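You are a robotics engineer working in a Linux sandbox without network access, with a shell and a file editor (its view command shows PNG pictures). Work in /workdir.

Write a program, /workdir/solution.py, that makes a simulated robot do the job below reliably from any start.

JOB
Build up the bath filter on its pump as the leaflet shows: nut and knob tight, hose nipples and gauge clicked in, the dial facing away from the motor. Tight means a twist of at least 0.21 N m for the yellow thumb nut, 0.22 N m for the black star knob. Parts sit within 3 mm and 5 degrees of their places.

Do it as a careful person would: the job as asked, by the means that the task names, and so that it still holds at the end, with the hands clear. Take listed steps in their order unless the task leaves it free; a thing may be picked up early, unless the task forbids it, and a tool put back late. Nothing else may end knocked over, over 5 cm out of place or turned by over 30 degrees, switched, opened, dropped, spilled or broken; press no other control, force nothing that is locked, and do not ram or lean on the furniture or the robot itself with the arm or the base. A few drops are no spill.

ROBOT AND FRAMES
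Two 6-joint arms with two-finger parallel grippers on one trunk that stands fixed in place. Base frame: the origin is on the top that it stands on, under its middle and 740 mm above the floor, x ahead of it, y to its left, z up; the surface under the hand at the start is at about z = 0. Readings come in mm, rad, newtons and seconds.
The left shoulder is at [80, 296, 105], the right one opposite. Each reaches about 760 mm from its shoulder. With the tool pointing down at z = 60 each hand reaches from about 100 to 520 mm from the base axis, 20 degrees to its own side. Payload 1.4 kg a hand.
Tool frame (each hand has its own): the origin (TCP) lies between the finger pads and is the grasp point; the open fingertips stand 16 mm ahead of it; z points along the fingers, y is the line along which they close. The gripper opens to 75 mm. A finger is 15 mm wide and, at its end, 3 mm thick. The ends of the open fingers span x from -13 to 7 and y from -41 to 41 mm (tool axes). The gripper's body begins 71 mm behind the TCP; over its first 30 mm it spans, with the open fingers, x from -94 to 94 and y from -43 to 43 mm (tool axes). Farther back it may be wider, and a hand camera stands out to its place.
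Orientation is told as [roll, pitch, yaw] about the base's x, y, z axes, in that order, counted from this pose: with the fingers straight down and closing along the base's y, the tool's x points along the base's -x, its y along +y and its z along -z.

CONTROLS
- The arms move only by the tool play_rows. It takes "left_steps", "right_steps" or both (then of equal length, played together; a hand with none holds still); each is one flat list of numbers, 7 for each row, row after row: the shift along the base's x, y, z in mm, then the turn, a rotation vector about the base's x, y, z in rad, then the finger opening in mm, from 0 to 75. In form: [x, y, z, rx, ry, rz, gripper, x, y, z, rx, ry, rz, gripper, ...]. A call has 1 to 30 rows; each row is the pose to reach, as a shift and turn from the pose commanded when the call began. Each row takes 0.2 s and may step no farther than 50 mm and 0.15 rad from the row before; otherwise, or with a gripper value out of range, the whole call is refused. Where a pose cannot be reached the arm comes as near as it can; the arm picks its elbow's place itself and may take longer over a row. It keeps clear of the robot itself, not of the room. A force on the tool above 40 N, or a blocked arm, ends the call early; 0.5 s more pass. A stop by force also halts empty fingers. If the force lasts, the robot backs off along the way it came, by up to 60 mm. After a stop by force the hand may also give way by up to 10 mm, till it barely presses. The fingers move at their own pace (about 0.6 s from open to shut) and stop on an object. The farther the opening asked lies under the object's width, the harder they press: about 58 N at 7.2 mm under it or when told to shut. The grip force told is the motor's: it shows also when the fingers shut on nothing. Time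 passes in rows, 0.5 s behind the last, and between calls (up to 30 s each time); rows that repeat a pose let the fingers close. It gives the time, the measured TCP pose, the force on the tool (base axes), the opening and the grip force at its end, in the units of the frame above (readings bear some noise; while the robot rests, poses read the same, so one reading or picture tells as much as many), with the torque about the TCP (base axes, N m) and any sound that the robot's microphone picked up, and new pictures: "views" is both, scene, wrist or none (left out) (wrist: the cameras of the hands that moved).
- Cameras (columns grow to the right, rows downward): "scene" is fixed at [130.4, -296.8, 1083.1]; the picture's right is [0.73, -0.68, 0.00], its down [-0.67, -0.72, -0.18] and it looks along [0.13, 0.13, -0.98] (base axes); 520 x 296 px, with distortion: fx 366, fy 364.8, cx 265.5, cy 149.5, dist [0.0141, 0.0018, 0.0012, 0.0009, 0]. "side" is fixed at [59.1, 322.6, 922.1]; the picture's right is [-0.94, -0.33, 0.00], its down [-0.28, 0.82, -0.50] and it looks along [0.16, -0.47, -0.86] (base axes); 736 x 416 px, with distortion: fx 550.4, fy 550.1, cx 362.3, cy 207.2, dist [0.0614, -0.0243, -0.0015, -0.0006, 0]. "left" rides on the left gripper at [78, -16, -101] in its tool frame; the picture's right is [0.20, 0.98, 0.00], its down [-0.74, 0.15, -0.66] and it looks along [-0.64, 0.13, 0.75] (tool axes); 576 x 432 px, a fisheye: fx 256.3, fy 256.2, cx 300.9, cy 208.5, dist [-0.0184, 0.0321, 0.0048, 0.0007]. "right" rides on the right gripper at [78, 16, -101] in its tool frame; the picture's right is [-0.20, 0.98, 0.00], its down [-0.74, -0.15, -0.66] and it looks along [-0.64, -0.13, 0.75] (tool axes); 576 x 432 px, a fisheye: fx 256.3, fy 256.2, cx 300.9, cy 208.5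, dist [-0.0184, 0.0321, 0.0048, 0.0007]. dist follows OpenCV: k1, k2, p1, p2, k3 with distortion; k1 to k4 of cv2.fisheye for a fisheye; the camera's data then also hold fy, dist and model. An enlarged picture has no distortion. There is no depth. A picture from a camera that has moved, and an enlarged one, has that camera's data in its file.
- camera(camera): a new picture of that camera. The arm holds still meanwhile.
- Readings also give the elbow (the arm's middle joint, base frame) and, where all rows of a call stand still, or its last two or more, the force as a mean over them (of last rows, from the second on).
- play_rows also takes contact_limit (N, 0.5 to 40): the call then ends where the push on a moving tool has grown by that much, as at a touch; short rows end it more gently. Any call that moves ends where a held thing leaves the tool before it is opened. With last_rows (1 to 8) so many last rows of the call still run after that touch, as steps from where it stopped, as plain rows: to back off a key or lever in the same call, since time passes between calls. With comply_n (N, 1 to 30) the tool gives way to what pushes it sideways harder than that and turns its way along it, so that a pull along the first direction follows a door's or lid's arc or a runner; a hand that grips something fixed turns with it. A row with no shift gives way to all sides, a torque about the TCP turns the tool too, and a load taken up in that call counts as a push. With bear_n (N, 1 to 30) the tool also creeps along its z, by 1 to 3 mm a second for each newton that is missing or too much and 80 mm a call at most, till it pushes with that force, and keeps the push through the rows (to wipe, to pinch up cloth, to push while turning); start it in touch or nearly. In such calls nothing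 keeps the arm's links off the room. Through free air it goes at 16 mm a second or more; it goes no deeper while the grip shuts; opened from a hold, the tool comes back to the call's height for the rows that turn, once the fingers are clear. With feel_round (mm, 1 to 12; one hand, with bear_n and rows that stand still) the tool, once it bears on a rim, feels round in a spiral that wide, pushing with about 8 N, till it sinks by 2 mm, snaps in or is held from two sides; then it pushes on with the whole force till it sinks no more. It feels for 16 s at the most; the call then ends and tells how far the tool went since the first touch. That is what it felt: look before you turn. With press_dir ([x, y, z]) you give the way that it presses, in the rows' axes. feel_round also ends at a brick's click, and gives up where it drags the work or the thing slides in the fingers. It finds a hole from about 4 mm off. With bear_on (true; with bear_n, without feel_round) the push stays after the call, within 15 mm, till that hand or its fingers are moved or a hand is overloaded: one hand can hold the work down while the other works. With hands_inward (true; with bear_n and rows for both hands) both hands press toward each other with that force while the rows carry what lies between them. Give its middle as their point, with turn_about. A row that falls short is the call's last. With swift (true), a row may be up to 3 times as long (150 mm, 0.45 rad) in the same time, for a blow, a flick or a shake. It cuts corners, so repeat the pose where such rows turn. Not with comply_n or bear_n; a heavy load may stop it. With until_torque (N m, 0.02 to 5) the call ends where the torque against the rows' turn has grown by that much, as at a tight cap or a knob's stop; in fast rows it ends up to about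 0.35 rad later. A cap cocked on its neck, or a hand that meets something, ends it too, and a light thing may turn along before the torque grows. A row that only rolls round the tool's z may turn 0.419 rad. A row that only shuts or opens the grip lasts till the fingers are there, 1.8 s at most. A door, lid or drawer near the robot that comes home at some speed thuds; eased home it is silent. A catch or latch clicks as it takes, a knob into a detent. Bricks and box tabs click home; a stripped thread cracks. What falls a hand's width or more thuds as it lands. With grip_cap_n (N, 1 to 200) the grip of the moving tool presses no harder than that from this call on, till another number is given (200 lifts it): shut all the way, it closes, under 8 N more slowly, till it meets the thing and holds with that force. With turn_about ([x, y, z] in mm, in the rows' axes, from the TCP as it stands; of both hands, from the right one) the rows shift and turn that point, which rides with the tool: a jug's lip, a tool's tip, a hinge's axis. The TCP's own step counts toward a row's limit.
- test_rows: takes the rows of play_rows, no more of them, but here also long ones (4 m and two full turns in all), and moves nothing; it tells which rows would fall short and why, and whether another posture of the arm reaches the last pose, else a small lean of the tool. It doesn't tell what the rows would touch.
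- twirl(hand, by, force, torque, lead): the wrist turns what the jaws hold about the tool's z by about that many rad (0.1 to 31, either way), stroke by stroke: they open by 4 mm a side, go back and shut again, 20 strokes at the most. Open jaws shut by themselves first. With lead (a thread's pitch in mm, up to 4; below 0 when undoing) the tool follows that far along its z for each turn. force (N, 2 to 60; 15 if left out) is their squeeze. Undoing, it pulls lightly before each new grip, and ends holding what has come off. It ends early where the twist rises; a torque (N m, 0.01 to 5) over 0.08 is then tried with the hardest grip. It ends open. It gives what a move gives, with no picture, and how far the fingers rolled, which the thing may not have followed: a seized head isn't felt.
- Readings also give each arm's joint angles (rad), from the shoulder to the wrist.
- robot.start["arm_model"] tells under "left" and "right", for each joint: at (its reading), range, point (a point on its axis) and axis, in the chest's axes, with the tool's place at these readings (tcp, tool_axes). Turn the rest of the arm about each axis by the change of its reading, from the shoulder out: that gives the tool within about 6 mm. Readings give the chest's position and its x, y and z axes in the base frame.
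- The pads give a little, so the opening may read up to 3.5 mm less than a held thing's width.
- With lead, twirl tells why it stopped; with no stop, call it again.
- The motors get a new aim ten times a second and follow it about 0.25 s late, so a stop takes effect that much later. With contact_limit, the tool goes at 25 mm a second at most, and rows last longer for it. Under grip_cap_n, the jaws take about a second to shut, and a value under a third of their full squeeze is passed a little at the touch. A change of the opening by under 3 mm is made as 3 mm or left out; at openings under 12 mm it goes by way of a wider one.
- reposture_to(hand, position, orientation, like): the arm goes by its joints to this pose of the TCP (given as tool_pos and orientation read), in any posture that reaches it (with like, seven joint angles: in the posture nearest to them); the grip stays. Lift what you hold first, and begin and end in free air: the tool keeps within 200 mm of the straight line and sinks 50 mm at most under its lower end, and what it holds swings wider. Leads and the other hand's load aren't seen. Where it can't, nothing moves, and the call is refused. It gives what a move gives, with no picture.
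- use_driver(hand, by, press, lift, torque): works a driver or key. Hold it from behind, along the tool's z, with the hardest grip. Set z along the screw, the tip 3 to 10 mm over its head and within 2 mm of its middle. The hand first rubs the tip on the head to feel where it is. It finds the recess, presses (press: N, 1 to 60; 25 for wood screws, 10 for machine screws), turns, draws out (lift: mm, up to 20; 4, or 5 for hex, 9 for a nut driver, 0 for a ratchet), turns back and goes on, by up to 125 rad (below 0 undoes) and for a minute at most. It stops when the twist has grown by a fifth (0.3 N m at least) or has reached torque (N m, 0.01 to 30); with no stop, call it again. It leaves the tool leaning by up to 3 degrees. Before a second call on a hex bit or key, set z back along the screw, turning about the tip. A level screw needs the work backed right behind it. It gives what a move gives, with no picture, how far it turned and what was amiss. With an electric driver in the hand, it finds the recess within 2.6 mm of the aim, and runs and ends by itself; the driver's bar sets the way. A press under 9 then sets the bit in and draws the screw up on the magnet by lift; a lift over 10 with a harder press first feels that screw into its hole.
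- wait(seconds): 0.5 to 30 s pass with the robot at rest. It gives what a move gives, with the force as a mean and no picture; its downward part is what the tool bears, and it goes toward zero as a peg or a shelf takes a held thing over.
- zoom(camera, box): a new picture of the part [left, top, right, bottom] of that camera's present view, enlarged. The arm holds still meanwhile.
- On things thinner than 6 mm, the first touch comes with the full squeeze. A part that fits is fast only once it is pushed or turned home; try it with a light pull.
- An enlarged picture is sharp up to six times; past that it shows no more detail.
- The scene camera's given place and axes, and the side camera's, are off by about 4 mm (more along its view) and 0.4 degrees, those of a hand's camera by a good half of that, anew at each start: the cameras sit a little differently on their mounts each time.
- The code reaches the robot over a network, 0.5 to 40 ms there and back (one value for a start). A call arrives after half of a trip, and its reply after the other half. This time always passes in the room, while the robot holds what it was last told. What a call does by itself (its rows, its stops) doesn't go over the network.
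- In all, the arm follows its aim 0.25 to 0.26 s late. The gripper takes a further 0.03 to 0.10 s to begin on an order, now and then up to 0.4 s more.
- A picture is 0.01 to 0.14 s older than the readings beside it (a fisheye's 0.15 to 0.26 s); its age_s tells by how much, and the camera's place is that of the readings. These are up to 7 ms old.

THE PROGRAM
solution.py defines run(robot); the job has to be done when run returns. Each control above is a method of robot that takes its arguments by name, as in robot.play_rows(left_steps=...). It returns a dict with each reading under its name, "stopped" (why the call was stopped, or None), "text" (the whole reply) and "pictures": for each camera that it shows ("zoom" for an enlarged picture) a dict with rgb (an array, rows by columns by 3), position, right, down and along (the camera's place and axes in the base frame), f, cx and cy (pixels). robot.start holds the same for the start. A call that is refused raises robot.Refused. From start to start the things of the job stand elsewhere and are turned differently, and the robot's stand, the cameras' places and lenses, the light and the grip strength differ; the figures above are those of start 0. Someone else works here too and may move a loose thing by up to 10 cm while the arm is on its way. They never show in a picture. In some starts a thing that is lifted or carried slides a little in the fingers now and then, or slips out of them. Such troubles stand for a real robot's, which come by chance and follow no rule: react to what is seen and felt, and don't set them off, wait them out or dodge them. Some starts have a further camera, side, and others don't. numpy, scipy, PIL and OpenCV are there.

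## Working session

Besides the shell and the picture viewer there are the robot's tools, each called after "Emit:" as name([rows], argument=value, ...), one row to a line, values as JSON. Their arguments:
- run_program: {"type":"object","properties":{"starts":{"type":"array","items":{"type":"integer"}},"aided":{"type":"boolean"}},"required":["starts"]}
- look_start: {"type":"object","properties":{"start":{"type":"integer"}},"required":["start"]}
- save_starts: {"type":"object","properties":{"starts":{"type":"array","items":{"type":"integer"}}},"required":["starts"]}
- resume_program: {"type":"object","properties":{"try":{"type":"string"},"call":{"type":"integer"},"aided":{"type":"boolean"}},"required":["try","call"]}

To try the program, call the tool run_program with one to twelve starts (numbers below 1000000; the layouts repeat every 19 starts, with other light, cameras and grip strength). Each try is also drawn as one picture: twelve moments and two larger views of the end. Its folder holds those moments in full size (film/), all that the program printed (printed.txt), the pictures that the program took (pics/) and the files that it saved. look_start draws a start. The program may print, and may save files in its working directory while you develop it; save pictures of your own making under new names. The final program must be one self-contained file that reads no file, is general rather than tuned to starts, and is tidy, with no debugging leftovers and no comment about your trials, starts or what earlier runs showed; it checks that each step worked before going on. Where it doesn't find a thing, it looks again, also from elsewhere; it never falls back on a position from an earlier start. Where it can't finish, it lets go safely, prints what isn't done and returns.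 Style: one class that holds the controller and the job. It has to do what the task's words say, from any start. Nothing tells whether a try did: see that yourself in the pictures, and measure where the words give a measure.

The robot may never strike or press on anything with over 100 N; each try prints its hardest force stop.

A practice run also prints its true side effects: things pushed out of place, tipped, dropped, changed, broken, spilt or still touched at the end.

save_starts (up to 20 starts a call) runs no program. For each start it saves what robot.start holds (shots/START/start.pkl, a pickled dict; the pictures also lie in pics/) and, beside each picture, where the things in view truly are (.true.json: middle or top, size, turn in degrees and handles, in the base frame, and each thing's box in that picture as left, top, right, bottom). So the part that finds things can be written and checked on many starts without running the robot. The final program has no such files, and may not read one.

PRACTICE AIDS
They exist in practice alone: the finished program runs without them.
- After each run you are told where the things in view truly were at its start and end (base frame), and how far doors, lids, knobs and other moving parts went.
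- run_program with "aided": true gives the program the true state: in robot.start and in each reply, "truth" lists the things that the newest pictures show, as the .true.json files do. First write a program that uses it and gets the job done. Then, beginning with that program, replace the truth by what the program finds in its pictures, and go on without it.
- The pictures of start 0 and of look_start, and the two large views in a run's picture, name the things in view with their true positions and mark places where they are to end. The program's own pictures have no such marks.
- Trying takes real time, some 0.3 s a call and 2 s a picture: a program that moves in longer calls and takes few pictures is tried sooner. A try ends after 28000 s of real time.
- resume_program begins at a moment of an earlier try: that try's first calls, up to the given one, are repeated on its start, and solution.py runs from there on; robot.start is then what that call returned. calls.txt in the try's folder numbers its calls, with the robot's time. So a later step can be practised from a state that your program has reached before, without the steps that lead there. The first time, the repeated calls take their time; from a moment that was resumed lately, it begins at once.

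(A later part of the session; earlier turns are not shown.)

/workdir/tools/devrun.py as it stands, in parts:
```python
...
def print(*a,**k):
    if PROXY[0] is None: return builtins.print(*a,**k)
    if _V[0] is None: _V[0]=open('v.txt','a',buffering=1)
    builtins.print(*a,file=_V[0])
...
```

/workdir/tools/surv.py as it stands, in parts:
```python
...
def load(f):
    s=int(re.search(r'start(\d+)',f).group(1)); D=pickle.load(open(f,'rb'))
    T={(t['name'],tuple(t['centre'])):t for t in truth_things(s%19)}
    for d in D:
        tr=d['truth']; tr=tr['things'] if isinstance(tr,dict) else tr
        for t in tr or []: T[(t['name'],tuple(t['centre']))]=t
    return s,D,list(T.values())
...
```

```bash
cd /workdir; cat dev/p7_survey.py
```

```text
    # Surveying the bench

    def rest(self, hand, swing=0.0):
        """The tool's pose with the arm folded over its foot, swung away from the other arm."""
        return forward(self.foot[hand], np.r_[swing * np.sign(self.foot[hand][1]), RESTING])[0]

    def fold(self, hand, swing=0.0):
        miss = step_between(self.tool(hand), self.rest(hand, swing))
        if np.linalg.norm(miss[:3]) > 25 or np.linalg.norm(miss[3:]) > 0.15:
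            self.travel(hand, self.rest(hand, swing))

    def rise(self, hand):
        """Takes the hand up and back from where it starts, before anything is known of the bench."""
        tool = self.tool(hand)
        out = unit((tool[:3, 3] - self.foot[hand]) * (1, 1, 0))
        self.play(hand, [swung(shifted(tool, 70 * UP - 25 * out), tool[:3, 3] + 70 * UP, 0.3 * np.cross(out, UP))])
        self.fold(hand)

    def overview(self):
        """Enlarged pictures from the fixed camera that together show the bench within the arms' reach."""
        lens = self.lens["scene"]
        size = np.array(lens["size"], float)
        spots = np.array([(x, y, 0) for x in range(-180, 830, 40) for y in range(-1000, 1001, 40)], float)
        spots = spots[np.min([np.linalg.norm(spots - foot, axis=1) for foot in self.foot.values()], 0) < 730]
        pixels = project(lens, camera_pose(lens), spots)
        low, high = np.clip(pixels.min(0), 0, size), np.clip(pixels.max(0), 0, size)
        tile = size * min(1.25 * lens["f"] / lens["position"][2], 0.5)
        counts = np.ceil((high - low) / (0.93 * tile)).astype(int)
        shots = []
        for left in np.linspace(low[0], high[0] - tile[0], counts[0]):
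            for top in np.linspace(low[1], high[1] - tile[1], counts[1]):
                box = np.clip([(left, top), (left, top) + tile], 0, size)
                if ((pixels > box[0]) & (pixels < box[1])).all(1).any():
                    picture = self.call("zoom", camera="scene", box=box.ravel().tolist())["pictures"]["zoom"]
                    shots.append((picture, self.scene_error @ camera_pose(picture)))
        return plan_view(shots, (-200, -900), (850, 900))

    def barred(self, view):
        """Where no loose part can be seen in a view straight down."""
        marks = SimpleNamespace(lens=view.lens, camera=view.camera, hidden=np.ones_like(view.hidden))
        corners = project(view.lens, view.camera, carry(self.pump, BENCH))
        cv2.fillConvexPoly(marks.hidden, corners.astype(np.int32), 0)
        solids = pump_solids(self.pump)[:2] + bench_solids(self.pump)[3:] + stand_solids(self.foot)
        solids += [] if self.leaflet is None else leaflet_solids(self.leaflet)
        solids += [solid for part in self.parts if part.fitted for solid in shape_solids(part.kind, part.pose)]
        cover(marks, [solid_corners(solid) for solid in solids], 0)
        for hand in HANDS:
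            tool, points, _ = forward(self.foot[hand], self.joints(hand))
            probes = self.probes(hand, OPEN)
            for *centre, radius in np.vstack([link_probes(points), np.c_[carry(tool, probes[:, :3]), probes[:, 3]]]):
                depth = view.camera[2, 3] - centre[2]
                if depth > radius + 20:
                    pixel = project(view.lens, view.camera, centre)[0].astype(int)
                    cv2.circle(marks.hidden, tuple(pixel), int(max(radius, 6) * view.lens["f"] / depth), 1, -1)
        return marks.hidden | view.hidden

    def loose(self):
        return [part for part in self.parts if not part.fitted and not any(part is load for load in self.load.values())]

    def note(self, view):
        """Takes in what a view straight down shows of the pump, the leaflet and the loose parts."""
        colour_maps(view)
        if self.pump is None:
            self.pump = find_pump(view)
            if self.pump is None:
                return
        if self.leaflet is None:
            self.leaflet = find_leaflet(view, self.pump)
        barred = self.barred(view)
        room = cv2.distanceTransform(1 - barred, cv2.DIST_L2, 3) * PLAN_STEP
        seen = find_parts(view, barred)
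        for part in seen:
            part.score *= 0.7 ** sum(part.kind == other.kind and apart(part, other) < 15 for other in self.refuted)
        loose = self.loose()
        seen += [part for part in loose
                 if sample(room, project(view.lens, view.camera, middle(part)))[0] < SIZE[part.kind]]
        self.parts = [part for part in self.parts if not any(part is other for other in loose)]
        for part in sorted(seen, key=lambda part: -part.score):
            if part.score > 0.4 and all(apart(part, other) > 20 for other in self.loose()):
                self.parts.append(part)

    def candidates(self, step, least=0.0):
        """The likeliest parts with the look of this step's part, and how many more there should be."""
        look = step.kind, step.tint
        wanted = sum((each.kind, each.tint) == look for each in self.steps)
        alike = [part for part in self.loose() if (part.kind, part.tint) == look and part.score > least]
        alike = sorted(alike, key=lambda part: -part.score)[:wanted]
        return alike, wanted - len(alike)

    def views(self):
        """Views of the bench: from the fixed camera with the arms out of its way in turn, then from the hands."""
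        for swing in (0.0, 0.9, -0.9):
            for hand in HANDS:
                if self.crowding(hand, [self.rest(hand, swing)], self.probes(hand, OPEN), self.solids(hand)) < 1:
                    self.fold(hand, swing)
            yield self.overview()
        for hand in HANDS:
            for swing in np.array([0.0, -0.8, 0.8, -1.6, 1.6]) + bearing(self.pump[:3, 3] - self.foot[hand]):
                tool = pose(self.foot[hand] + 250 * heading(swing) + 215 * UP, tool_axes(swing, 25 * DEG))
                self.use(hand)
                if self.easiest(hand, [[tool]], self.probes(hand, OPEN), self.solids(hand))[0] < 8:
                    self.travel(hand, tool, OPEN)
                    yield self.glance(hand)

    def glance(self, hand):
        """What a hand's camera sees of the bench, as a view straight down."""
        picture, camera = self.call("camera", camera=hand)["pictures"][hand], self.camera(hand)
        own = make_view(picture, camera)
        cover(own, [carry(self.tool(hand), hull) for hull in hand_hulls(self.width(hand))])
        view = plan_view([(picture, camera)], camera[:2, 3] - 400, camera[:2, 3] + 400)
        mask = plan_view([(picture | {"rgb": np.dstack([255 * own.hidden] * 3)}, camera)],
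                         camera[:2, 3] - 400, camera[:2, 3] + 400)
        view.hidden |= mask.lens["rgb"][..., 0] > 0
        return view

    def survey(self):
        """Finds the pump, the leaflet and as many of the parts as the fixed camera can show."""
        self.note(self.overview())
        for hand in HANDS:
            self.rise(hand)
        for _, view in zip(range(3), self.views()):
            self.note(view)
            if self.pump is None:
                raise RuntimeError("the pump is not to be seen")
            if not any(self.candidates(step, 0.62)[1] for step in self.steps):
                break

    def locate(self, step):
        """The parts that may serve for a step, searched for where they aren't known."""
        views = self.views()
        while True:
            alike, missing = self.candidates(step)
            if alike and not (missing and step.tint == "light"):
                break
            view = next(views, None)
            if view is None:
                raise RuntimeError(f"the {step.name} is not to be seen")
            self.note(view)
        if step.tint == "light":
            return [max(alike, key=lambda part: part.tone[2])]
        return [part for part in alike if part.score > 0.8 * alike[0].score]

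    def use(self, hand):
        """Folds the other arm away and, the first time, learns this arm's errors from looks at the pump."""
        self.fold(HANDS[hand == "left"])
        if hand in self.calibrated:
            return
        outward, looks = bearing(self.pump[:3, 3] - self.foot[hand]), 0
        options = [(back, lean, share) for back, lean in ((40, 25), (100, 30), (170, 38), (260, 45), (360, 50))
                   for share in (1, 0.5, 0.2)]
        for turn in (0.2, -0.7, 1.1, -0.3, 0.6):
            runs = [[pose(self.pump[:3, 3] + 210 * UP - back * heading(outward + share * turn),
                          tool_axes(outward + share * turn, lean * DEG))] for back, lean, share in options]
            cost, best = self.easiest(hand, runs, self.probes(hand, OPEN), self.solids(hand),
                                      [back / 60 + 4 * (1 - share) for back, _, share in options])
            if cost < np.inf and looks < 3:
                self.travel(hand, runs[best][0], OPEN)
                if not looks:
                    self.see_fingers(hand)
                looks += self.see_pump(hand) is not None
        self.calibrated.add(hand)
```

```bash
cd /workdir; cat dev/p8_handle.py dev/p9_job.py
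```

```text
    # Handling the parts

    def refute(self, part):
        self.refuted.append(part)
        self.parts = [other for other in self.parts if other is not part]

    def pick(self, plan):
        """Takes a part from the bench. False where a closer look calls for another plan."""
        hand, part, way = plan.hand, plan.part, plan.way

        def target(rise):
            return holding(levelled(part), way.grip, plan.turn, rise)

        high = hover(part.kind)
        self.use(hand)
        self.travel(hand, target(high), way.gape)
        for doubt, rise in ((6, high - 21), (1, 0)):
            if not self.see_loose(hand, part, doubt):
                self.refute(part)
                raise RuntimeError(f"the {part.kind} is not where it was")
            part.score = 1.0
            if self.easiest(hand, [[target(0)]], self.probes(hand, way.gape), self.solids(hand, part))[0] == np.inf:
                return False
            if self.settle(hand, target(rise), pace=15):
                raise RuntimeError(f"the hand met something on its way down to the {part.kind}")
        self.grip(hand, 0, grip_cap_n=SQUEEZE[part.kind])
        part.grip, part.width, part.gape = invert(self.tool(hand)) @ part.pose, way.width, way.gape
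        part.grip[1, 3] -= carry(part.grip, UP * way.at)[1]
        part.way, part.taken, self.load[hand] = way, part.grip, part
        self.check_hold(hand)
        self.play(hand, [shifted(self.tool(hand), 25 * UP)], pace=15)
        self.check_hold(hand)
        return True

    def check_hold(self, hand):
        if not self.holds(hand):
            raise RuntimeError(f"the {self.load[hand].kind} is not held")

    def let_go(self, hand, rise):
        part = self.load[hand]
        part.pose = self.tool(hand) @ part.grip
        self.grip(hand, part.gape)
        self.load[hand] = None
        self.play(hand, [shifted(self.tool(hand), UP * rise)], pace=20, still=2)

    def put_down(self, hand, spot):
        part = self.load[hand]
        cost, turn = self.plan_pick(hand, part.kind, spot, part, self.solids(hand))
        if cost == np.inf:
            raise RuntimeError(f"the {part.kind} cannot be laid down as it is held")
        self.travel(hand, holding(spot, part.grip, turn, 25))
        self.check_hold(hand)
        self.settle(hand, holding(spot, part.grip, turn, 0.8), 1.0, 2, pace=10)
        self.let_go(hand, hover(part.kind))
        part.pose = spot

    def fetch(self, step):
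        """Gets a step's part into the hand that can fit it, and gives that hand."""
        for _ in range(6):
            plan = self.plan(step, self.locate(step))
            if self.pick(plan):
                if plan.spot is None:
                    return plan.hand
                self.put_down(plan.hand, plan.spot)
        raise RuntimeError(f"the {step.name} cannot be taken up")

    def aim(self, hand, step):
        """Brings the held part just over the rod or its port. Gives its seat as seen from there, and its turn."""
        part = self.load[hand]
        cost, turn = self.plan_fit(hand, step, part, self.solids(hand))
        if cost == np.inf:
            raise RuntimeError(f"the {step.name} cannot be fitted as it is held")
        self.travel(hand, holding(self.pump @ pose(step.seat), part.grip, turn, entry(step) + 14))
        for _ in range(6):
            self.check_hold(hand)
            seat, seen = self.see_seat(hand, step), self.see_load(hand)
            target = holding(seat, part.grip, turn, entry(step))
            miss = step_between(self.tool(hand) @ part.grip, target @ part.grip)
            if seen and np.linalg.norm(miss * (1, 1, 0.3, 25, 25, 0)) < 0.9:
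                return seat, turn
            self.settle(hand, target, 0.5)
        raise RuntimeError(f"the {step.name} cannot be lined up")

    def lower(self, hand, step, seat, turn):
        """Lowers the held part over the rod, as far as it goes or the hand can follow. False where it catches."""
        part, solids = self.load[hand], self.solids(hand)
        probes = self.probes(hand, part.gape)
        targets = (holding(seat, part.grip, turn, rise) for rise in np.arange(LOOSE[step.kind], entry(step), 2))
        target = next((each for each in targets if self.easiest(hand, [[each]], probes, solids)[0] < np.inf), None)
        if target is None:
            return False
        stopped = self.play(hand, [target], pace=6, still=2, contact_limit=20)
        self.check_hold(hand)
        return not stopped and self.tool(hand)[2, 3] < target[2, 3] + 3.5

    def insert(self, hand, step, seat, turn):
        """Sets the held fitting's plug loosely into its port. False where it stands on the rim."""
        target, lag = holding(seat, self.load[hand].grip, turn, LOOSE[step.kind]), np.zeros(6)
        for _ in range(2):
            stopped = self.play(hand, [target], pace=3, still=2)
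            miss = step_between(self.tool(hand), target)
            lag += miss
            if stopped or miss[2] > -2.5:
                break
        if not stopped:
            self.play(hand, [nudged(self.tool(hand), -0.7 * lag)], pace=6)
        self.check_hold(hand)
        return miss[2] > -5

    def set_in(self, step):
        """Fetches a step's part and lets it go on the rod or in its port."""
        hand = self.fetch(step)
        part, self.clicked = self.load[hand], False
        for offset in ((0, 0), (0, 0), (1.3, 0), (-1.3, 0), (0, 1.3), (0, -1.3)):
            seat, turn = self.aim(hand, step)
            if (self.insert if step.kind in FITTINGS else self.lower)(hand, step, seat @ pose((*offset, 0)), turn):
                break
            self.play(hand, [holding(seat, part.grip, turn, entry(step) + 6)], pace=10)
        else:
            raise RuntimeError(f"the {step.name} does not go onto its place")
        top = entry(step) + 8 - (self.tool(hand) @ part.grip)[2, 3] + seat[2, 3]
        self.let_go(hand, max(top, 25))
        part.fitted = True
        expected = (0, -8) if step.kind == "disc" and step.seat[2] > 60 else (LOOSE[step.kind] - 1.5,)
        rise = self.see_standing(hand, part, self.see_seat(hand, step), expected)
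        if rise is None or rise < -4 or rise > LOOSE[step.kind] + 4:
            self.refute(part)
            raise RuntimeError(f"the {step.name} is not in its place")
        return part

    # Screwing and pushing home

    def over(self, step, seat, plan, turn, rise):
        """The tool's pose on a standing part, some way into the planned turn."""
        return pinch(seat[:3, 3], seat[2, 3] + TO_TURN[step.kind][1] + rise, plan.yaw + turn, plan.lean)

    def sweep(self, step, seat, plan, start, end, **options):
        """Swings the tool about the part's axis from one (turn, rise) to another."""
        count = int(abs(end[0] - start[0]) / 0.135) + 2
        return self.play(plan.hand, [self.over(step, seat, plan, *each) for each in np.linspace(start, end, count)[1:]],
                         **options)

    def straddle(self, step, part, plan):
        """Brings the open fingers round a standing part. Gives its seat as seen from there and its height over it."""
        hand, seat = plan.hand, self.pump @ pose(step.seat)
        rise, facing = part.pose[2, 3] - seat[2, 3], bearing(part.pose[:3, 0])
        self.use(hand)
        self.travel(hand, self.over(step, seat, plan, 0, rise + 24), TO_TURN[step.kind][0] + 10)
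        seat = self.see_seat(hand, step)
        rise = self.see_standing(hand, part, seat, (rise,))
        if rise is None:
            raise RuntimeError(f"the {step.name} is not seen in its place")
        if step.kind == "gauge":
            plan.yaw += wrapped(bearing(part.pose[:3, 0]) - facing)
        if self.settle(hand, self.over(step, seat, plan, 0, rise), pace=10):
            raise RuntimeError(f"the hand met something on its way down to the {step.name}")
        return seat, rise

    def screw(self, step, part):
        """Screws a nut or knob down, stroke by stroke, till it stops at its seat, and then tightens it."""
        plan = self.plan_turn(step, part, -140 * DEG)
        hand, width, stops = plan.hand, TO_TURN[step.kind][0], 0
        seat, rise = self.straddle(step, part, plan)
        for stroke in range(1, int(60 / max(abs(plan.turn), 0.5))):
            self.grip(hand, 0, grip_cap_n=32)
            if abs(self.width(hand) - width) > 5:
                raise RuntimeError(f"the {step.name} is not between the fingers")
            sunk = max(rise + PITCH[step.kind] * plan.turn / (2 * np.pi), 0)
            options = {"until_torque": 0.45, "spin": 0.035} if stops else {"until_torque": 0.3}
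            stopped = self.sweep(step, seat, plan, (0, rise - 0.5), (plan.turn, sunk - 0.5), still=2, **options)
            turned = wrapped(bearing(self.tool(hand)[:3, 1]) - np.pi / 2 - plan.yaw - plan.turn / 2) + plan.turn / 2
            stops, rise = (stops + 1, rise) if stopped else (0, sunk)
            self.grip(hand, width + 10)
            self.sweep(step, seat, plan, (turned, rise), (0, rise), still=2)
            if stopped or stroke % 5 == 0:
                seat = self.see_seat(hand, step)
                seen = self.see_standing(hand, part, seat, (rise,))
                rise = rise if seen is None else max(seen, 0)
            if stops >= 2 and rise < 1.6:
                self.play(hand, [shifted(self.tool(hand), 25 * UP)], pace=15)
                return
            if stops >= 4:
                break
            self.settle(hand, self.over(step, seat, plan, 0, rise), 1.5, 1)
        raise RuntimeError(f"the {step.name} does not screw down")

    def askew(self, step, part):
        """The turn that a fitting still needs: the gauge's dial has to face away from the motor."""
        return wrapped(bearing(-self.pump[:3, 0]) - bearing(part.pose[:3, 0])) if step.kind == "gauge" else 0.0

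    def push_home(self, step, part):
        """Takes a fitting anew from above, turns it where it has to face a way, and pushes till it clicks."""
        for _ in range(6):
            if self.clicked and abs(self.askew(step, part)) < 3.5 * DEG:
                return
            wanted = self.askew(step, part)
            plan = self.plan_turn(step, part, wanted)
            hand, last = plan.hand, abs(plan.turn - wanted) < DEG
            seat, rise = self.straddle(step, part, plan)
            turn = self.askew(step, part) if last else plan.turn
            self.grip(hand, 0, grip_cap_n=55)
            if turn:
                self.sweep(step, seat, plan, (0, rise), (turn, rise), spin=0.09)
                self.settle(hand, self.over(step, seat, plan, turn, rise), 0.8, 2)
                part.pose = swung(part.pose, seat[:3, 3], UP * turn)
            for force in (24, 30) if last else ():
                if not self.clicked:
                    self.play(hand, [self.tool(hand)], still=12, bear_n=force, press_dir=[0, 0, -1])
            self.grip(hand, TO_TURN[step.kind][0] + 10)
            self.play(hand, [shifted(self.tool(hand), 26 * UP)], pace=15, still=2)
            if self.see_standing(hand, part, self.see_seat(hand, step), (0 if last else rise,)) is None:
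                raise RuntimeError(f"the {step.name} is not seen in its place")
        raise RuntimeError(f"the {step.name} does not click in")

    # The job

    def recover(self):
        """Lays down what is held, gets the arms out of the way and looks the bench over anew."""
        for hand in HANDS:
            part = self.load[hand]
            if part is not None and not self.holds(hand):
                self.load[hand] = None
                self.parts = [other for other in self.parts if other is not part]
            if self.load[hand] is None and self.state[hand + "_finger_force"] > 3:
                self.grip(hand, self.width(hand) + 10)
            if self.tool(hand)[2, 3] < 200:
                self.play(hand, [shifted(self.tool(hand), 20 * UP)], pace=15)
            if self.load[hand] is not None:
                self.lay_aside(hand)
            self.fold(hand)
        self.note(self.overview())

    def lay_aside(self, hand):
        part, solids = self.load[hand], self.solids(hand)
        part.grip = part.taken = part.way.grip
        for place in self.spots(part, self.foot[hand] + (340, 0, 0))[:60]:
            for turn in range(0, 360, 30) if part.kind in FITTINGS else (0,):
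                spot = resting(part.kind, *place[:2], bearing(place - self.foot[hand]) + turn * DEG)
                if self.plan_pick(hand, part.kind, spot, part, solids)[0] < 8:
                    return self.put_down(hand, spot)
        raise RuntimeError(f"there is no place to lay the {part.kind} down")

    def do(self, step):
        """Does one step of the leaflet, anew where something goes wrong."""
        part = None
        for left in range(5, -1, -1):
            try:
                if left < 5:
                    self.recover()
                part = part or self.set_in(step)
                if step.kind in PITCH:
                    self.screw(step, part)
                elif step.kind in FITTINGS:
                    self.push_home(step, part)
                return
            except (RuntimeError, self.robot.Refused) as trouble:
                print(f"{step.name}: {trouble}")
                if not left:
                    raise

    def build(self):
        try:
            self.survey()
            while self.steps:
                self.do(self.steps[0])
                self.steps.pop(0)
        except (RuntimeError, self.robot.Refused) as trouble:
            print(f"Not done: {', '.join(step.name for step in self.steps)} ({trouble})")
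        for hand in HANDS:
            try:
                if self.load[hand] is not None:
                    self.lay_aside(hand)
                self.fold(hand)
            except (RuntimeError, self.robot.Refused) as trouble:
                print(f"The {hand} arm is not put away: {trouble}")


def run(robot):
    Builder(robot).build()
```

```bash
cd /workdir; cat tools/devrun.py tools/lib.py tools/replay.py tools/mock.py solution.py; cat /tmp/g3.py; cat /tmp/g2.py; cat /tmp/f2.py; ls runs | tail -30
```

```text
"""Development wrapper: logging, overlays and checkpoints around the job code."""
import os,sys,pickle,time,json
os.environ.setdefault('OMP_NUM_THREADS','1')
sys.path.insert(0,'/workdir/tools')
import lib
from lib import *
import builtins
_V=[None]
def print(*a,**k):
    if PROXY[0] is None: return builtins.print(*a,**k)
    if _V[0] is None: _V[0]=open('v.txt','a',buffering=1)
    builtins.print(*a,file=_V[0])
def say(*a):
    builtins.print(*a)
    if PROXY[0] is not None: print('!!',*a)
lib.print=say
class Proxy:
    def __init__(s,robot): s.r=robot; s.start=robot.start; s.Refused=robot.Refused; s.n=0; s.log=[]; s.truth=robot.start.get('truth'); s.verbose=False
    def __getattr__(s,name):
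        def f(**k):
            r=getattr(s.r,name)(**k); s.n+=1
            if r.get('truth') is not None: s.truth=r['truth']
            s.log.append((s.n,name,k,{a:b for a,b in r.items() if a not in('pictures',)}))
            if r.get('stopped'): print(f'   [{s.n}] STOP',r['stopped'])
            for l in r['text'].split('\n'):
                if any(w in l.lower() for w in('sound','click','thud','crack','heard','short')): print(f'   [{s.n}] TEXT',l)
            return r
        return f
FITS=[]; PROXY=[None]
_fit=lib.fit
def logged_fit(view,edges_of,guess,spread,search=0.0,reach=2.5):
    f=_fit(view,edges_of,guess,spread,search,reach); who=sys._getframe(1).f_code.co_name
    if who in('<genexpr>','<listcomp>'): who=sys._getframe(2).f_code.co_name
    if who in('find_pump','sleeve_pose') or PROXY[0] is None: return f
    n=PROXY[0].n; k=len(FITS)
    loc=sys._getframe(1).f_locals; part=loc.get('part'); nm=getattr(part,'kind','')
    print(f'   [{n}] fit{k} {who} {nm} step',f.step[:3],np.degrees(f.step[3:]),'sup %.2f n %d sur %.1f'%(f.support,f.count,f.surprise))
    FITS.append(dict(n=n,who=who,name=nm,kind=getattr(part,'kind',''),lens={a:b for a,b in view.lens.items() if a!='rgb'},camera=view.camera,hidden=np.packbits(view.hidden),guess=guess,spread=spread,search=search,reach=reach,pose=f.pose,support=f.support,width=PROXY[0].b.width(view.hand) if hasattr(view,'hand') else 0))
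    rgb=view.lens['rgb']; im=overlay(view.lens,view.camera,[(edges_of,f.pose,(0,255,0))],gain=float(np.clip(110/rgb.mean(),1,2.2)),view=view)
    cs,_=cv2.findContours(view.hidden,cv2.RETR_LIST,cv2.CHAIN_APPROX_SIMPLE); cv2.drawContours(im,cs,-1,(255,0,255),1)
    cv2.putText(im,f'{who} {nm} {f.support:.2f}',(4,im.shape[0]-8),0,.6,(0,255,255),2)
    cv2.imwrite(f'f{k:03d}.jpg',im)
    if not os.path.exists(f'r{n:04d}.npy'): pass
    return f
lib.fit=fit=logged_fit
def begin(robot,resume=None):
    p=Proxy(robot); PROXY[0]=p
    if resume:
        d=pickle.load(open(resume,'rb')); b=Builder.__new__(Builder); b.__dict__.update(d['b']); b.robot=p; p.n=d['n']
        b.state.update({k:v for k,v in robot.start.items() if k!='pictures'})
    else: b=Builder(p)
    p.b=b
    return b,p
def checkpoint(b,tag=''):
    p=b.robot; pickle.dump(dict(n=p.n,b={k:v for k,v in b.__dict__.items() if k not in('robot','survey')}),open(f'cp{p.n}.pkl','wb'))
    print(f'== checkpoint {p.n} t={b.state["t"]} {tag}')
def finish(b):
    pickle.dump(dict(fits=FITS,log=b.robot.log),open('log.pkl','wb'))
    print('errors L',np.degrees(b.errors[:9]),b.errors[9:12],np.degrees(b.errors[12:15])); print('errors R',np.degrees(b.errors[15:24]),b.errors[24:27],np.degrees(b.errors[27:30]))
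NAMES={'blue filter grid':('blue grid','disc'),'white filter disc':('white disc','disc'),'black carbon disc':('carbon disc','disc'),'steel press plate':('steel plate','disc'),'clear filter sleeve':('sleeve','sleeve'),'grey filter lid':('lid','lid'),'yellow thumb nut':('nut','nut'),'black star knob':('knob','knob'),'red hose nipple':('red nipple','nipple'),'blue hose nipple':('blue nipple','nipple'),'pressure gauge':('gauge','gauge')}
def truth_things(start):
    import glob
    T={}
    for f in glob.glob(f'/workdir/shots/{start}/pics/*.true.json'):
        for t in json.load(open(f))['things']: T[(t['name'],tuple(t['centre']))]=t
    return list(T.values())
def truth_pose(t):
    name,kind=NAMES[t['name']]; c=t['centre']
    if kind in('nipple','gauge'):
        return flat_pose(c[0],c[1],9.7 if kind=='nipple' else 10,(t['yaw']-90)*DEG)@pose(axes=rotation([0,np.pi/2,0]))@pose((0,0,-27 if kind=='nipple' else -33.4))
    return flat_pose(c[0],c[1],0,0)
def use_truth(b,start):
    for t in truth_things(start):
        if t['name'] in NAMES:
            name,kind=NAMES[t['name']]; b.parts.append(SimpleNamespace(name=name,kind=kind,tint=TINT[name],pose=truth_pose(t),fitted=False,score=1.0,tone=np.array([0,0,name=='white disc'])))
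        c=t['centre']
        if t['name']=='fittings holder': b.pump=flat_pose(c[0],c[1],0,(t['yaw']+90)*DEG)@pose((5,355,0))
        if t['name']=='filter leaflet': b.leaflet=flat_pose(c[0],c[1],0,(t['yaw']+90)*DEG)@pose((-97,0,0))
def report(b,h,tag=''):
    s=b.state; print(f'  {tag} t={s["t"]} tool',b.tool(h)[:3,3],'F',s[h+'_force'],'T',s[h+'_wrist_torque'],'w',s[h+'_grip_width'],s[h+'_finger_force'])

TINT={'blue grid':'blue','white disc':'light','carbon disc':'dark','steel plate':'light','sleeve':'clear','lid':'light','nut':'yellow','knob':'dark','red nipple':'red','blue nipple':'blue','gauge':'dark'}
def inventory(b):
    print('pump',b.pump[:2,3],round(np.degrees(bearing(b.pump[:3,0]))),'leaflet',b.leaflet is not None)
    print('parts',' | '.join('%s %s %d,%d %.2f'%(q.tint,q.kind,*middle(q)[:2],q.score)+(' h%d'%np.degrees(bearing(-q.pose[:3,2])) if q.kind in FITTINGS else '') for q in b.loose()))
_plan=Builder.plan
def logged_plan(self,step,parts):
    t=time.time(); p=_plan(self,step,parts)
    print('PLAN',step.name,middle(p.part)[:2],p.hand,'lean',p.way.lean,'cost %.1f'%p.cost,'' if p.spot is None else 'via %s'%carry(p.spot,UP*MIDDLE[step.kind])[:2],'(%.1fs)'%(time.time()-t))
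    return p
Builder.plan=logged_plan

def traced(name):
    f=getattr(Builder,name)
    def g(self,*a,**k):
        r=f(self,*a,**k)
        print('  [%d] t=%.0f %s ->'%(getattr(self.robot,'n',0),self.state['t'],name),*[('%.2f'%x if isinstance(x,float) else x) for x in (r if isinstance(r,tuple) else [r]) if not isinstance(x,(np.ndarray,SimpleNamespace))],
              *( ['%s lean %.0f turn %.0f cost %.1f'%(r.hand,r.lean/DEG,r.turn/DEG,r.cost)] if name=='plan_turn' else []))
        return r
    setattr(Builder,name,g)
for _n in('pick','lower','insert','see_standing','plan_turn','straddle','put_down','recover','screw','push_home','aim'): traced(_n)
_do=Builder.do
def logged_do(self,step):
    checkpoint(self,step.name); _do(self,step)
Builder.do=logged_do
_note=Builder.note
def logged_note(self,view):
    _note(self,view); inventory(self) if self.pump is not None else None
    cv2.imwrite('plan%d.jpg'%self.robot.n,view.lens['rgb'][...,::-1]) if PROXY[0] is not None else None
Builder.note=logged_note
def whole(robot,resume=None):
    import traceback
    b,p=begin(robot,resume); t0=time.time()
    if resume: b.survey=lambda:None
    try: b.build()
    except Exception: say(traceback.format_exc()[-900:])
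    b.__dict__.pop('survey',None)
    finish(b); say('left:',len(b.steps),'real %d s'%(time.time()-t0))
import glob, os
_src=''.join(open(f).read() for f in sorted(glob.glob('/workdir/dev/p*.py')))
exec(compile(_src,'/workdir/dev/all.py','exec'))
open('/workdir/dev/all.py','w').write(_src)
np.set_printoptions(precision=2,suppress=True,linewidth=200)
def overlay(pic,camera,items,gain=1.6,scale=1,view=None):
    im=np.clip(pic['rgb'][:,:,::-1]*gain,0,255).astype(np.uint8).copy()
    im=cv2.resize(im,None,fx=scale,fy=scale,interpolation=cv2.INTER_CUBIC)
    v=view or make_view(pic,camera)
    for edges_of,frame,col in items:
        _,px,_=seen_edges(v,edges_of,frame)
        for p in px: cv2.circle(im,tuple(int(round(x)) for x in ((p+.5)*scale-.5)*8),8,col,-1,cv2.LINE_AA,3)
    return im
import sys,glob,re; sys.path.insert(0,'/workdir/tools')
from mock import *
from PIL import Image
def views(r):
    L=pickle.load(open(f'/workdir/runs/{r}/log.pkl','rb')); log={}; st={}
    for n,name,k,rep in L['log']: st=st|rep; log[n]=(name,k,st)
    key=lambda d:(tuple(np.round(d['position'],1)),d['cx'],d['cy'],d['f'])
    idx={key(json.load(open(j))):j[:-4]+'png' for j in glob.glob(f'/workdir/runs/{r}/pics/*zoom.json')}
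    for i,f in enumerate(L['fits']):
        g=[idx[key(f['lens'])]] if key(f['lens']) in idx else []
        if not g: continue
        pic=dict(f['lens'],rgb=np.array(Image.open(g[0]).convert('RGB')))
        v=make_view(pic,f['camera']); v.hidden=np.unpackbits(f['hidden'])[:v.hidden.size].reshape(v.hidden.shape)
        v.hand=log[f['n']][1]['camera']
        yield i,f,v,log[f['n']][2]
"""Offline layouts with true places, arms folded."""
from devrun import *
class R: pass
def setj(b,h,q):
    T=forward(b.foot[h],np.array(q,float))[0]; b.state[h+'_tool_pos']=T[:3,3]; b.state[h+'_orientation']=Rotation.from_matrix(T[:3,:3]@np.diag([-1.,1,-1])).as_euler('xyz')
def bare(s=0):
    r=R(); r.start=pickle.load(open(f'/workdir/shots/{s%19}/start.pkl','rb')); b=Builder(r)
    for h in HANDS: setj(b,h,[0,-.9,2.1,1.2,0,0])
    return b
def tower(b,upto=10):
    for st in STEPS[:upto]: b.parts.append(SimpleNamespace(kind=st.kind,tint=st.tint,pose=b.pump@pose(st.seat),fitted=True,name=st.name))
import sys; sys.path.insert(0,'/workdir/tools')
from devrun import whole
def run(robot): whole(robot)
import sys; sys.path.insert(0,'/workdir/tools')
from mock import *
from scipy.optimize import least_squares
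O=pickle.load(open('/tmp/obs.pkl','rb'))
def model(b,h,q,p):
    foot=b.foot[h]; dq=joint_errors(foot,q)@p[:9]
    T=forward(foot,q+dq+p[21:27]*np.sin(q)+p[27:33]*(np.cos(q)-1))[0]
    T=pose(foot+p[18:21],rotation(np.r_[p[15:17],0]))@pose(-foot)@T
    return T@nudged(b.mount[h],p[9:15])
for r,obs in O.items():
    s=int(r.split('start')[1]); b=bare(s); use_truth(b,s)
    if b.pump is None: b.pump=flat_pose(233,150,0,0)
    TT=np.array([t['centre'][:2] for t in truth_things(s) if t['name'] in NAMES],float)
    h=max(HANDS,key=lambda h:sum(o['h']==h for o in obs)); obs=[o for o in obs if o['h']==h]
    seenq=[]; ob=[]
    for o in obs:
        if all(np.abs(o['q']-q).max()>0.03 for q in seenq): seenq.append(o['q']); ob.append(o)
    for name,extra in(('now',{}),('tilt',{15:.03,16:.03}),('tilt+shift',{15:.03,16:.03,18:5,19:5,20:5}),('sin',{k:.03 for k in range(21,33)}),('shift',{18:5,19:5,20:5})):
        sd=np.r_[[.022]*6,.002,.002,.008,[2.2]*3,[.005]*3,[1e-7]*18]
        for k,v in extra.items(): sd[k]=v
        def res(x,show=False):
            p=x*sd; R=[];Z=[]
            for o in ob:
                P=model(b,h,o['q'],p)@o['inc']
                if o['who']=='see_pump': e=step_between(b.pump,P); R+=list(e/[.7,.7,.7,.003,.003,.003]); Z.append(('p',e))
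                else:
                    d=np.linalg.norm(TT-P[:2,3],axis=1); xy=P[:2,3]-TT[d.argmin()] if d.min()<14 and o['i'] not in range(45,52) else np.zeros(2)
                    e=np.r_[xy,P[2,3],-P[1,2],P[0,2],0]; R+=list(e/[1,1,1,.012,.012,1]); Z.append(('d',e))
            return Z if show else np.r_[R,x]
        f=least_squares(res,np.zeros(33),loss='soft_l1',f_scale=2,max_nfev=12); Z=res(f.x,True); p=f.x*sd
        rms=lambda w:np.sqrt(np.mean([np.r_[e[:3],np.degrees(e[3:])]**2 for k,e in Z if k==w],0))
        print(r,name,len(ob),'cost %.0f'%f.cost,'pump',rms('p'),'disc',rms('d')[:5],'| tilt',np.degrees(p[15:17]),'shift',p[18:21],'sag',np.degrees(p[6:9]))
import sys,glob,re; sys.path.insert(0,'/workdir/tools')
from mock import *
from PIL import Image
def views(r):
    L=pickle.load(open(f'/workdir/runs/{r}/log.pkl','rb')); log={}; st={}
    for n,name,k,rep in L['log']: st=st|rep; log[n]=(name,k,st)
    key=lambda d:(tuple(np.round(d['position'],1)),d['cx'],d['cy'],d['f'])
    idx={key(json.load(open(j))):j[:-4]+'png' for j in glob.glob(f'/workdir/runs/{r}/pics/*zoom.json')}
    for i,f in enumerate(L['fits']):
        g=[idx[key(f['lens'])]] if key(f['lens']) in idx else []
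        if not g: continue
        pic=dict(f['lens'],rgb=np.array(Image.open(g[0]).convert('RGB')))
        v=make_view(pic,f['camera']); v.hidden=np.unpackbits(f['hidden'])[:v.hidden.size].reshape(v.hidden.shape)
        v.hand=log[f['n']][1]['camera']
        yield i,f,v,log[f['n']][2]
if __name__=='__main__':
  out={}
  for r in sys.argv[1:]:
    s=int(r.split('start')[1]); b=bare(s); use_truth(b,s); obs=[]
    T=[np.array(t['centre'],float) for t in truth_things(s) if t['name'] in NAMES]
    for i,f,v,rep in views(r):
        if f['who'] not in('see_loose','see_pump'): continue
        b.state.update(rep); h=v.hand; q=inverse(b.foot[h],b.reading(h)); eye=b.reading(h)@b.mount[h]
        zoomrel=invert(eye)@camera_pose(f['lens'])
        if f['who']=='see_loose':
            g=max((fit(v,lambda e:outline(SHAPES['disc'],e),shifted(f['pose'],dz*unit(f['pose'][:3,3]-v.camera[:3,3])),np.diag([6,6,6,.02,.02,.001])**2,search=5,reach=3) for dz in(0,6,12)),key=lambda g:g.support)
            if g.support<0.7: continue
        else:
            g=fit(v,b.pump_edges,f['pose'],np.diag([6,6,6,.03,.03,.03])**2)
        inc=zoomrel@invert(v.camera)@g.pose
        obs.append(dict(i=i,who=f['who'],h=h,q=q,inc=inc,sup=g.support,est=g.pose[:3,3],raw=eye@inc))
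        if 0: print(r,i,h[0],'sup %.2f'%g.support,'free fit',g.pose[:3,3],np.degrees(g.pose[:2,2]),'raw',(eye@inc)[:3,3],'q',q)
    out[r]=obs
  pickle.dump(out,open('/tmp/obs.pkl','wb'))
import sys; sys.path.insert(0,'/workdir/tools')
from mock import *
P=pickle.load(open('/tmp/pl.pkl','rb')); W={}
for f in('/tmp/w0.pkl','/tmp/w1.pkl'): W.update(pickle.load(open(f,'rb')))
def layout(s):
    b=bare(s); use_truth(b,s); leaf=b.leaflet; pump=b.pump; b.parts=[]
    if pump is None: pump=P[s][0]
    b.pump=pump; b.leaflet=leaf if leaf is not None else P[s][1]
    for name,kind,c,hd in W[s]:
        b.parts.append(SimpleNamespace(name=name,kind=kind,tint=TINT[name],pose=resting(kind,c[0],c[1],hd if kind in FITTINGS else 0),fitted=False,score=1.0,tone=np.array([0,0,name=='white disc'])))
    return b
if __name__=='__main__':
  for s in map(int,sys.argv[1:]):
    b=layout(s); out=[]; t0=time.time()
    for st in STEPS:
        try:
            al=b.candidates(st)[0]
            if st.tint=='light': al=[max(al,key=lambda q:q.tone[2])]
            p=_p=lib.Builder.__dict__['plan'] and devrun_plan(b,st,al) if False else sys.modules['devrun']._plan(b,st,al); part=p.part
            out.append('%s%d:%.0f%s'%(p.hand[0],p.way.lean,p.cost,'' if p.spot is None else '*'))
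        except (RuntimeError,ValueError) as e:
            out.append('FAIL(%s)'%st.name); part=al[0] if al else None
        if part: part.fitted=True; part.pose=b.pump@pose(st.seat)
        b.steps=b.steps[1:]
    print(s,' '.join(out),'%.0fs'%(time.time()-t0),flush=True)
008_start12
009_start12
010_start12
011_start12
012_start12
013_start12
014_start12
015_start12
016_start12
017_start12
018_start0
018_start1
018_start2
019_start10
019_start11
019_start12
019_start13
019_start2
019_start3
019_start4
019_start5
019_start6
019_start7
019_start8
019_start9
020_start11
021_start11
022_start11
022_start14
022_start16
```

```bash
cd /workdir; export OMP_NUM_THREADS=1 OPENBLAS_NUM_THREADS=1; time python3 /tmp/g3.py; python3 - <<'E'
import json,glob
for s in (11,14,16):
    T={}
    for f in glob.glob(f'/workdir/shots/{s}/pics/*.true.json'):
        for t in json.load(open(f))['things']: T[(t['name'],tuple(t['centre']))]=t
    print(s,[(t['name'][:10],t['centre']) for t in T.values()])
E
```

```text
022_start11 now 23 cost 72 pump [0.33 0.73 0.53 0.07 0.06 0.1 ] disc [1.74 1.1  2.23 0.74 0.55] | tilt [-0. -0.] shift [0. 0. 0.] sag [ 0.07 -0.    0.07]
022_start11 tilt 23 cost 32 pump [0.32 0.68 0.39 0.09 0.08 0.11] disc [1.42 0.66 0.41 0.2  0.09] | tilt [ 0.12 -1.42] shift [-0. -0.  0.] sag [ 0.01  0.03 -0.05]
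022_start11 tilt+shift 23 cost 9 pump [0.23 0.31 0.2  0.05 0.03 0.11] disc [0.46 0.22 0.19 0.04 0.06] | tilt [ 0.27 -1.44] shift [ 8.6  -1.29 -1.31] sag [0.05 0.01 0.22]
022_start11 sin 23 cost 42 pump [0.36 0.45 0.42 0.12 0.06 0.07] disc [1.18 0.36 1.58 0.36 0.68] | tilt [ 0. -0.] shift [-0. -0. -0.] sag [0.03 0.04 0.1 ]
022_start11 shift 23 cost 46 pump [0.29 0.32 0.42 0.08 0.04 0.1 ] disc [0.47 0.4  2.12 0.55 0.65] | tilt [-0. -0.] shift [ 8.7   0.79 -0.57] sag [ 0.11 -0.02  0.29]
022_start14 now 8 cost 57 pump [0.58 1.24 0.19 0.11 0.14 0.11] disc [1.22 4.76 3.76 0.84 0.36] | tilt [-0. -0.] shift [ 0. -0. -0.] sag [ 0.07  0.04 -0.08]
022_start14 tilt 8 cost 50 pump [0.7  1.24 0.26 0.11 0.12 0.11] disc [0.97 4.54 1.07 0.63 0.48] | tilt [ 0.28 -1.16] shift [-0. -0. -0.] sag [-0.01  0.05 -0.22]
022_start14 tilt+shift 8 cost 16 pump [0.3  0.5  0.22 0.03 0.06 0.09] disc [0.73 0.33 0.3  0.17 0.15] | tilt [ 0.08 -1.33] shift [15.55 -2.06 -2.48] sag [0.02 0.01 0.13]
022_start14 sin 8 cost 34 pump [0.82 0.99 0.17 0.09 0.15 0.12] disc [0.9  1.87 0.92 0.43 0.44] | tilt [ 0. -0.] shift [-0. -0.  0.] sag [ 0.05 -0.11 -0.26]
022_start14 shift 8 cost 29 pump [0.29 0.55 0.25 0.03 0.09 0.1 ] disc [1.22 0.73 3.51 0.39 0.61] | tilt [-0. -0.] shift [14.25  0.06 -1.94] sag [ 0.13 -0.01  0.21]
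022_start16 now 29 cost 140 pump [0.81 0.74 0.64 0.09 0.21 0.12] disc [2.77 2.39 1.31 0.93 0.54] | tilt [-0. -0.] shift [0. 0. 0.] sag [-0.07  0.12  0.16]
022_start16 tilt 29 cost 133 pump [0.82 0.7  0.77 0.09 0.21 0.12] disc [2.61 2.43 1.22 0.69 0.56] | tilt [-0.33 -0.23] shift [ 0.  0. -0.] sag [-0.13  0.14  0.13]
022_start16 tilt+shift 29 cost 22 pump [0.39 0.3  0.49 0.06 0.12 0.1 ] disc [0.52 0.35 0.57 0.17 0.2 ] | tilt [ 0.02 -1.  ] shift [ 7.46  1.93 -1.56] sag [0.03 0.06 0.05]
022_start16 sin 29 cost 55 pump [0.37 0.35 0.51 0.07 0.16 0.11] disc [1.04 0.66 0.96 0.8  0.5 ] | tilt [-0. -0.] shift [ 0.  0. -0.] sag [0.06 0.12 0.21]
022_start16 shift 29 cost 47 pump [0.45 0.36 0.5  0.11 0.15 0.12] disc [0.49 0.57 1.05 0.67 0.53] | tilt [ 0. -0.] shift [ 6.28  1.23 -1.97] sag [-0.01  0.07  0.15]
11 [('blue filte', [228.0, 17.0, 4.0]), ('white filt', [50.0, 98.0, 4.0]), ('blue filte', [147.0, -133.0, 4.0]), ('black carb', [361.0, 108.0, 4.0]), ('blue filte', [223.0, 107.0, 4.0]), ('steel pres', [325.0, -11.0, 4.0]), ('clear filt', [374.0, -386.0, 40.0]), ('grey filte', [198.0, -347.0, 7.0]), ('yellow thu', [180.0, -63.0, 7.0]), ('black star', [195.0, -429.0, 15.0]), ('red hose n', [374.0, -277.0, 9.0]), ('blue hose ', [307.0, -451.0, 9.0]), ('pressure g', [477.0, -414.0, 10.0]), ('filter lea', [545.0, -111.0, 133.0]), ('fittings h', [278.0, -555.0, 12.0]), ('green lens', [328.0, -713.0, 23.0])]
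14 [('blue filte', [134.0, 142.0, 4.0]), ('white filt', [382.0, 89.0, 4.0]), ('blue filte', [231.0, 44.0, 4.0]), ('black carb', [479.0, 172.0, 4.0]), ('blue filte', [307.0, 109.0, 4.0]), ('steel pres', [209.0, -93.0, 4.0]), ('clear filt', [197.0, -240.0, 40.0]), ('grey filte', [353.0, -314.0, 7.0]), ('yellow thu', [174.0, -169.0, 7.0]), ('black star', [296.0, -423.0, 15.0]), ('red hose n', [126.0, -375.0, 9.0]), ('blue hose ', [137.0, -441.0, 9.0]), ('pressure g', [418.0, -475.0, 10.0]), ('filter lea', [543.0, -189.0, 133.0]), ('fittings h', [278.0, -555.0, 12.0]), ('green lens', [328.0, -713.0, 23.0])]
16 [('blue filte', [215.0, 567.0, 4.0]), ('white filt', [355.0, 393.0, 4.0]), ('blue filte', [323.0, 470.0, 4.0]), ('black carb', [218.0, 278.0, 4.0]), ('blue filte', [348.0, 223.0, 4.0]), ('steel pres', [-33.0, 350.0, 4.0]), ('clear filt', [105.0, 161.0, 40.0]), ('grey filte', [252.0, -85.0, 7.0]), ('yellow thu', [22.0, 166.0, 7.0]), ('black star', [78.0, -41.0, 15.0]), ('red hose n', [146.0, 49.0, 9.0]), ('blue hose ', [322.0, 26.0, 9.0]), ('pressure g', [359.0, -157.0, 10.0]), ('filter lea', [513.0, 187.0, 133.0]), ('green lens', [278.0, -363.0, 23.0]), ('green lens', [278.0, -447.0, 23.0])]
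real	0m54.659s
user	0m54.555s
sys	0m0.084s
```

```bash
cd /workdir; cat runs/022_start16/v.txt | cut -c1-190 | tail -75; cat runs/022_start16/printed.txt
```

```text
PLAN second blue grid [318.05 469.91] left lean 31 cost 3.3  (0.8s)
   [128] fit32 see_loose disc step [-3.5  -0.22 -0.39] [ 0.19  0.2  -4.31] sup 0.91 n 219 sur 2.0
   [132] fit33 see_loose disc step [ 0.32  0.03 -0.2 ] [ 0.21  0.22 -2.46] sup 0.96 n 205 sur 2.1
  [137] t=172 pick -> True
   [140] fit34 see_pump  step [ 0.15  0.28 -0.03] [-0.25  0.18  0.14] sup 0.99 n 242 sur 2.3
   [141] fit35 see_load disc step [-0.82  0.21  0.77] [-0.22  0.    0.12] sup 0.96 n 151 sur 1.8
   [141] fit36 see_load disc step [-0.98  0.25  0.99] [-0.22 -0.07  0.13] sup 0.96 n 151 sur 1.0
   [145] fit37 see_pump  step [ 0.01  0.25 -0.01] [-0.23  0.15  0.13] sup 0.99 n 249 sur 2.1
   [146] fit38 see_load disc step [-0.64 -0.05  1.01] [-0.2  -0.14  0.12] sup 0.98 n 151 sur 1.8
   [146] fit39 see_load disc step [-0.78 -0.01  1.21] [-0.2  -0.22  0.12] sup 0.98 n 151 sur 0.8
  [146] t=181 aim -> 5.06
  [147] t=185 lower -> True
   [150] fit40 see_pump  step [-0.33 -0.37  0.07] [-0.15  0.1  -0.07] sup 1.00 n 243 sur 1.5
   [151] fit41 see_standing disc step [ 0.85  0.53 -0.19] [-0.01  0.07 -0.  ] sup 0.75 n 230 sur 1.4
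   [151] fit42 see_standing disc step [-0.6   0.44  2.13] [-0.27 -0.64  0.  ] sup 0.46 n 230 sur 2.0
  [151] t=188 see_standing -> -0.19
== checkpoint 151 t=188.5 carbon disc
PLAN carbon disc [214.01 278.56] left lean 23 cost 4.9  (0.3s)
   [153] fit43 see_loose disc step [-2.14  0.06 -0.34] [0.07 0.46 4.42] sup 0.87 n 217 sur 1.7
   [157] fit44 see_loose disc step [-0.03  0.22 -0.02] [ 0.03  0.07 -0.6 ] sup 0.80 n 218 sur 0.3
  [161] t=204 pick -> True
   [165] fit45 see_pump  step [0.68 0.39 0.15] [-0.14  0.1   0.08] sup 1.00 n 251 sur 1.7
   [166] fit46 see_load disc step [-0.63 -0.17  0.47] [-0.02  0.14  0.01] sup 0.93 n 163 sur 1.2
   [166] fit47 see_load disc step [-0.71 -0.16  0.6 ] [-0.01  0.09  0.01] sup 0.94 n 164 sur 0.5
   [170] fit48 see_pump  step [-0.41 -0.37 -0.14] [-0.08  0.07 -0.18] sup 1.00 n 252 sur 1.6
   [171] fit49 see_load disc step [-0.52  0.18  0.69] [-0.03  0.1   0.01] sup 0.93 n 163 sur 1.3
   [171] fit50 see_load disc step [-0.62  0.2   0.83] [-0.03  0.04  0.01] sup 0.93 n 163 sur 0.6
   [175] fit51 see_pump  step [ 0.26 -0.04 -0.52] [-0.1   0.05  0.  ] sup 1.00 n 252 sur 1.1
   [176] fit52 see_load disc step [-0.54  0.12  0.71] [-0.11  0.05  0.04] sup 0.94 n 163 sur 1.4
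   [176] fit53 see_load disc step [-0.64  0.15  0.86] [-0.11 -0.02  0.05] sup 0.94 n 163 sur 0.6
  [176] t=219 aim -> 0.87
  [177] t=224 lower -> True
   [180] fit54 see_pump  step [ 0.62 -0.08 -1.19] [ 0.01 -0.05 -0.02] sup 1.00 n 250 sur 1.9
   [181] fit55 see_standing disc step [-0.04  0.31  0.33] [-0.2  -0.06  0.  ] sup 0.79 n 230 sur 0.6
   [181] fit56 see_standing disc step [0.12 0.66 1.  ] [0.07 0.26 0.  ] sup 0.34 n 230 sur 1.2
  [181] t=227 see_standing -> 0.33
== checkpoint 181 t=226.7 third blue grid
PLAN third blue grid [343.46 223.37] left lean 23 cost 4.4  (0.3s)
   [184] fit57 see_loose disc step [-1.55  0.66 -0.34] [ 0.17 -0.16 -7.79] sup 0.91 n 218 sur 1.7
   [188] fit58 see_loose disc step [ 0.05 -0.29 -0.55] [ 0.   -0.07  7.31] sup 0.94 n 219 sur 1.2
  [188] t=236 pick -> False
PLAN third blue grid [341.6  223.79] left lean 30 cost 11.0 via [340. 300.] (4.2s)
   [190] fit59 see_loose disc step [-1.24 -1.43 -0.26] [ 0.07 -0.01  8.63] sup 0.95 n 222 sur 1.2
   [194] fit60 see_loose disc step [ 0.55  1.05 -0.13] [ 0.01 -0.01 -3.  ] sup 0.95 n 214 sur 0.7
  [199] t=254 pick -> True
  [204] t=262 put_down -> None
PLAN third blue grid [340. 300.] left lean 31 cost 2.5  (0.3s)
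   [206] fit61 see_loose disc step [-0.01  0.2  -0.37] [0.12 0.11 6.45] sup 0.91 n 220 sur 1.5
   [210] fit62 see_loose disc step [ 0.21 -0.83 -0.42] [ 0.1   0.09 -3.38] sup 0.93 n 207 sur 1.2
  [210] t=267 pick -> False
!! third blue grid: no arm can get to the place of the third blue grid
!! /workdir/dev/all.py", line 1745, in do
    self.recover()
    ~~~~~~~~~~~~^^
  File "/workdir/tools/devrun.py", line 96, in g
    r=f(self,*a,**k)
  File "/workdir/dev/all.py", line 1727, in recover
    self.note(self.overview())
    ~~~~~~~~~^^^^^^^^^^^^^^^^^
  File "/workdir/tools/devrun.py", line 108, in logged_note
    _note(self,view); inventory(self) if self.pump is not None else None
    ~~~~~^^^^^^^^^^^
  File "/workdir/dev/all.py", line 1396, in note
    colour_maps(view)
    ~~~~~~~~~~~^^^^^^
  File "/workdir/dev/all.py", line 714, in colour_maps
    seen = sample(view.tones, near)
  File "/workdir/dev/all.py", line 205, in sample
    values = cv2.remap(image, grid[..., 0], grid[..., 1], cv2.INTER_LINEAR, borderMode=cv2.BORDER_REPLICATE)
cv2.error: OpenCV(4.12.0) /io/opencv/modules/imgproc/src/imgwarp.cpp:1703: error: (-215:Assertion failed) !_map1.empty() in function 'remap'


errors L [ 0.05  0.14 -0.26  1.47  1.    2.01 -0.    0.03  0.39] [ 2.56 -2.67  2.9 ] [ 0.01 -0.25  0.11]
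errors R [0. 0. 0. 0. 0. 0. 0. 0. 0.] [0. 0. 0.] [0. 0. 0.]
!! left: 9 real 653 s
third blue grid: no arm can get to the place of the third blue grid
/workdir/dev/all.py", line 1745, in do
    self.recover()
    ~~~~~~~~~~~~^^
  File "/workdir/tools/devrun.py", line 96, in g
    r=f(self,*a,**k)
  File "/workdir/dev/all.py", line 1727, in recover
    self.note(self.overview())
    ~~~~~~~~~^^^^^^^^^^^^^^^^^
  File "/workdir/tools/devrun.py", line 108, in logged_note
    _note(self,view); inventory(self) if self.pump is not None else None
    ~~~~~^^^^^^^^^^^
  File "/workdir/dev/all.py", line 1396, in note
    colour_maps(view)
    ~~~~~~~~~~~^^^^^^
  File "/workdir/dev/all.py", line 714, in colour_maps
    seen = sample(view.tones, near)
  File "/workdir/dev/all.py", line 205, in sample
    values = cv2.remap(image, grid[..., 0], grid[..., 1], cv2.INTER_LINEAR, borderMode=cv2.BORDER_REPLICATE)
cv2.error: OpenCV(4.12.0) /io/opencv/modules/imgproc/src/imgwarp.cpp:1703: error: (-215:Assertion failed) !_map1.empty() in function 'remap'


left: 9 real 653 s
```

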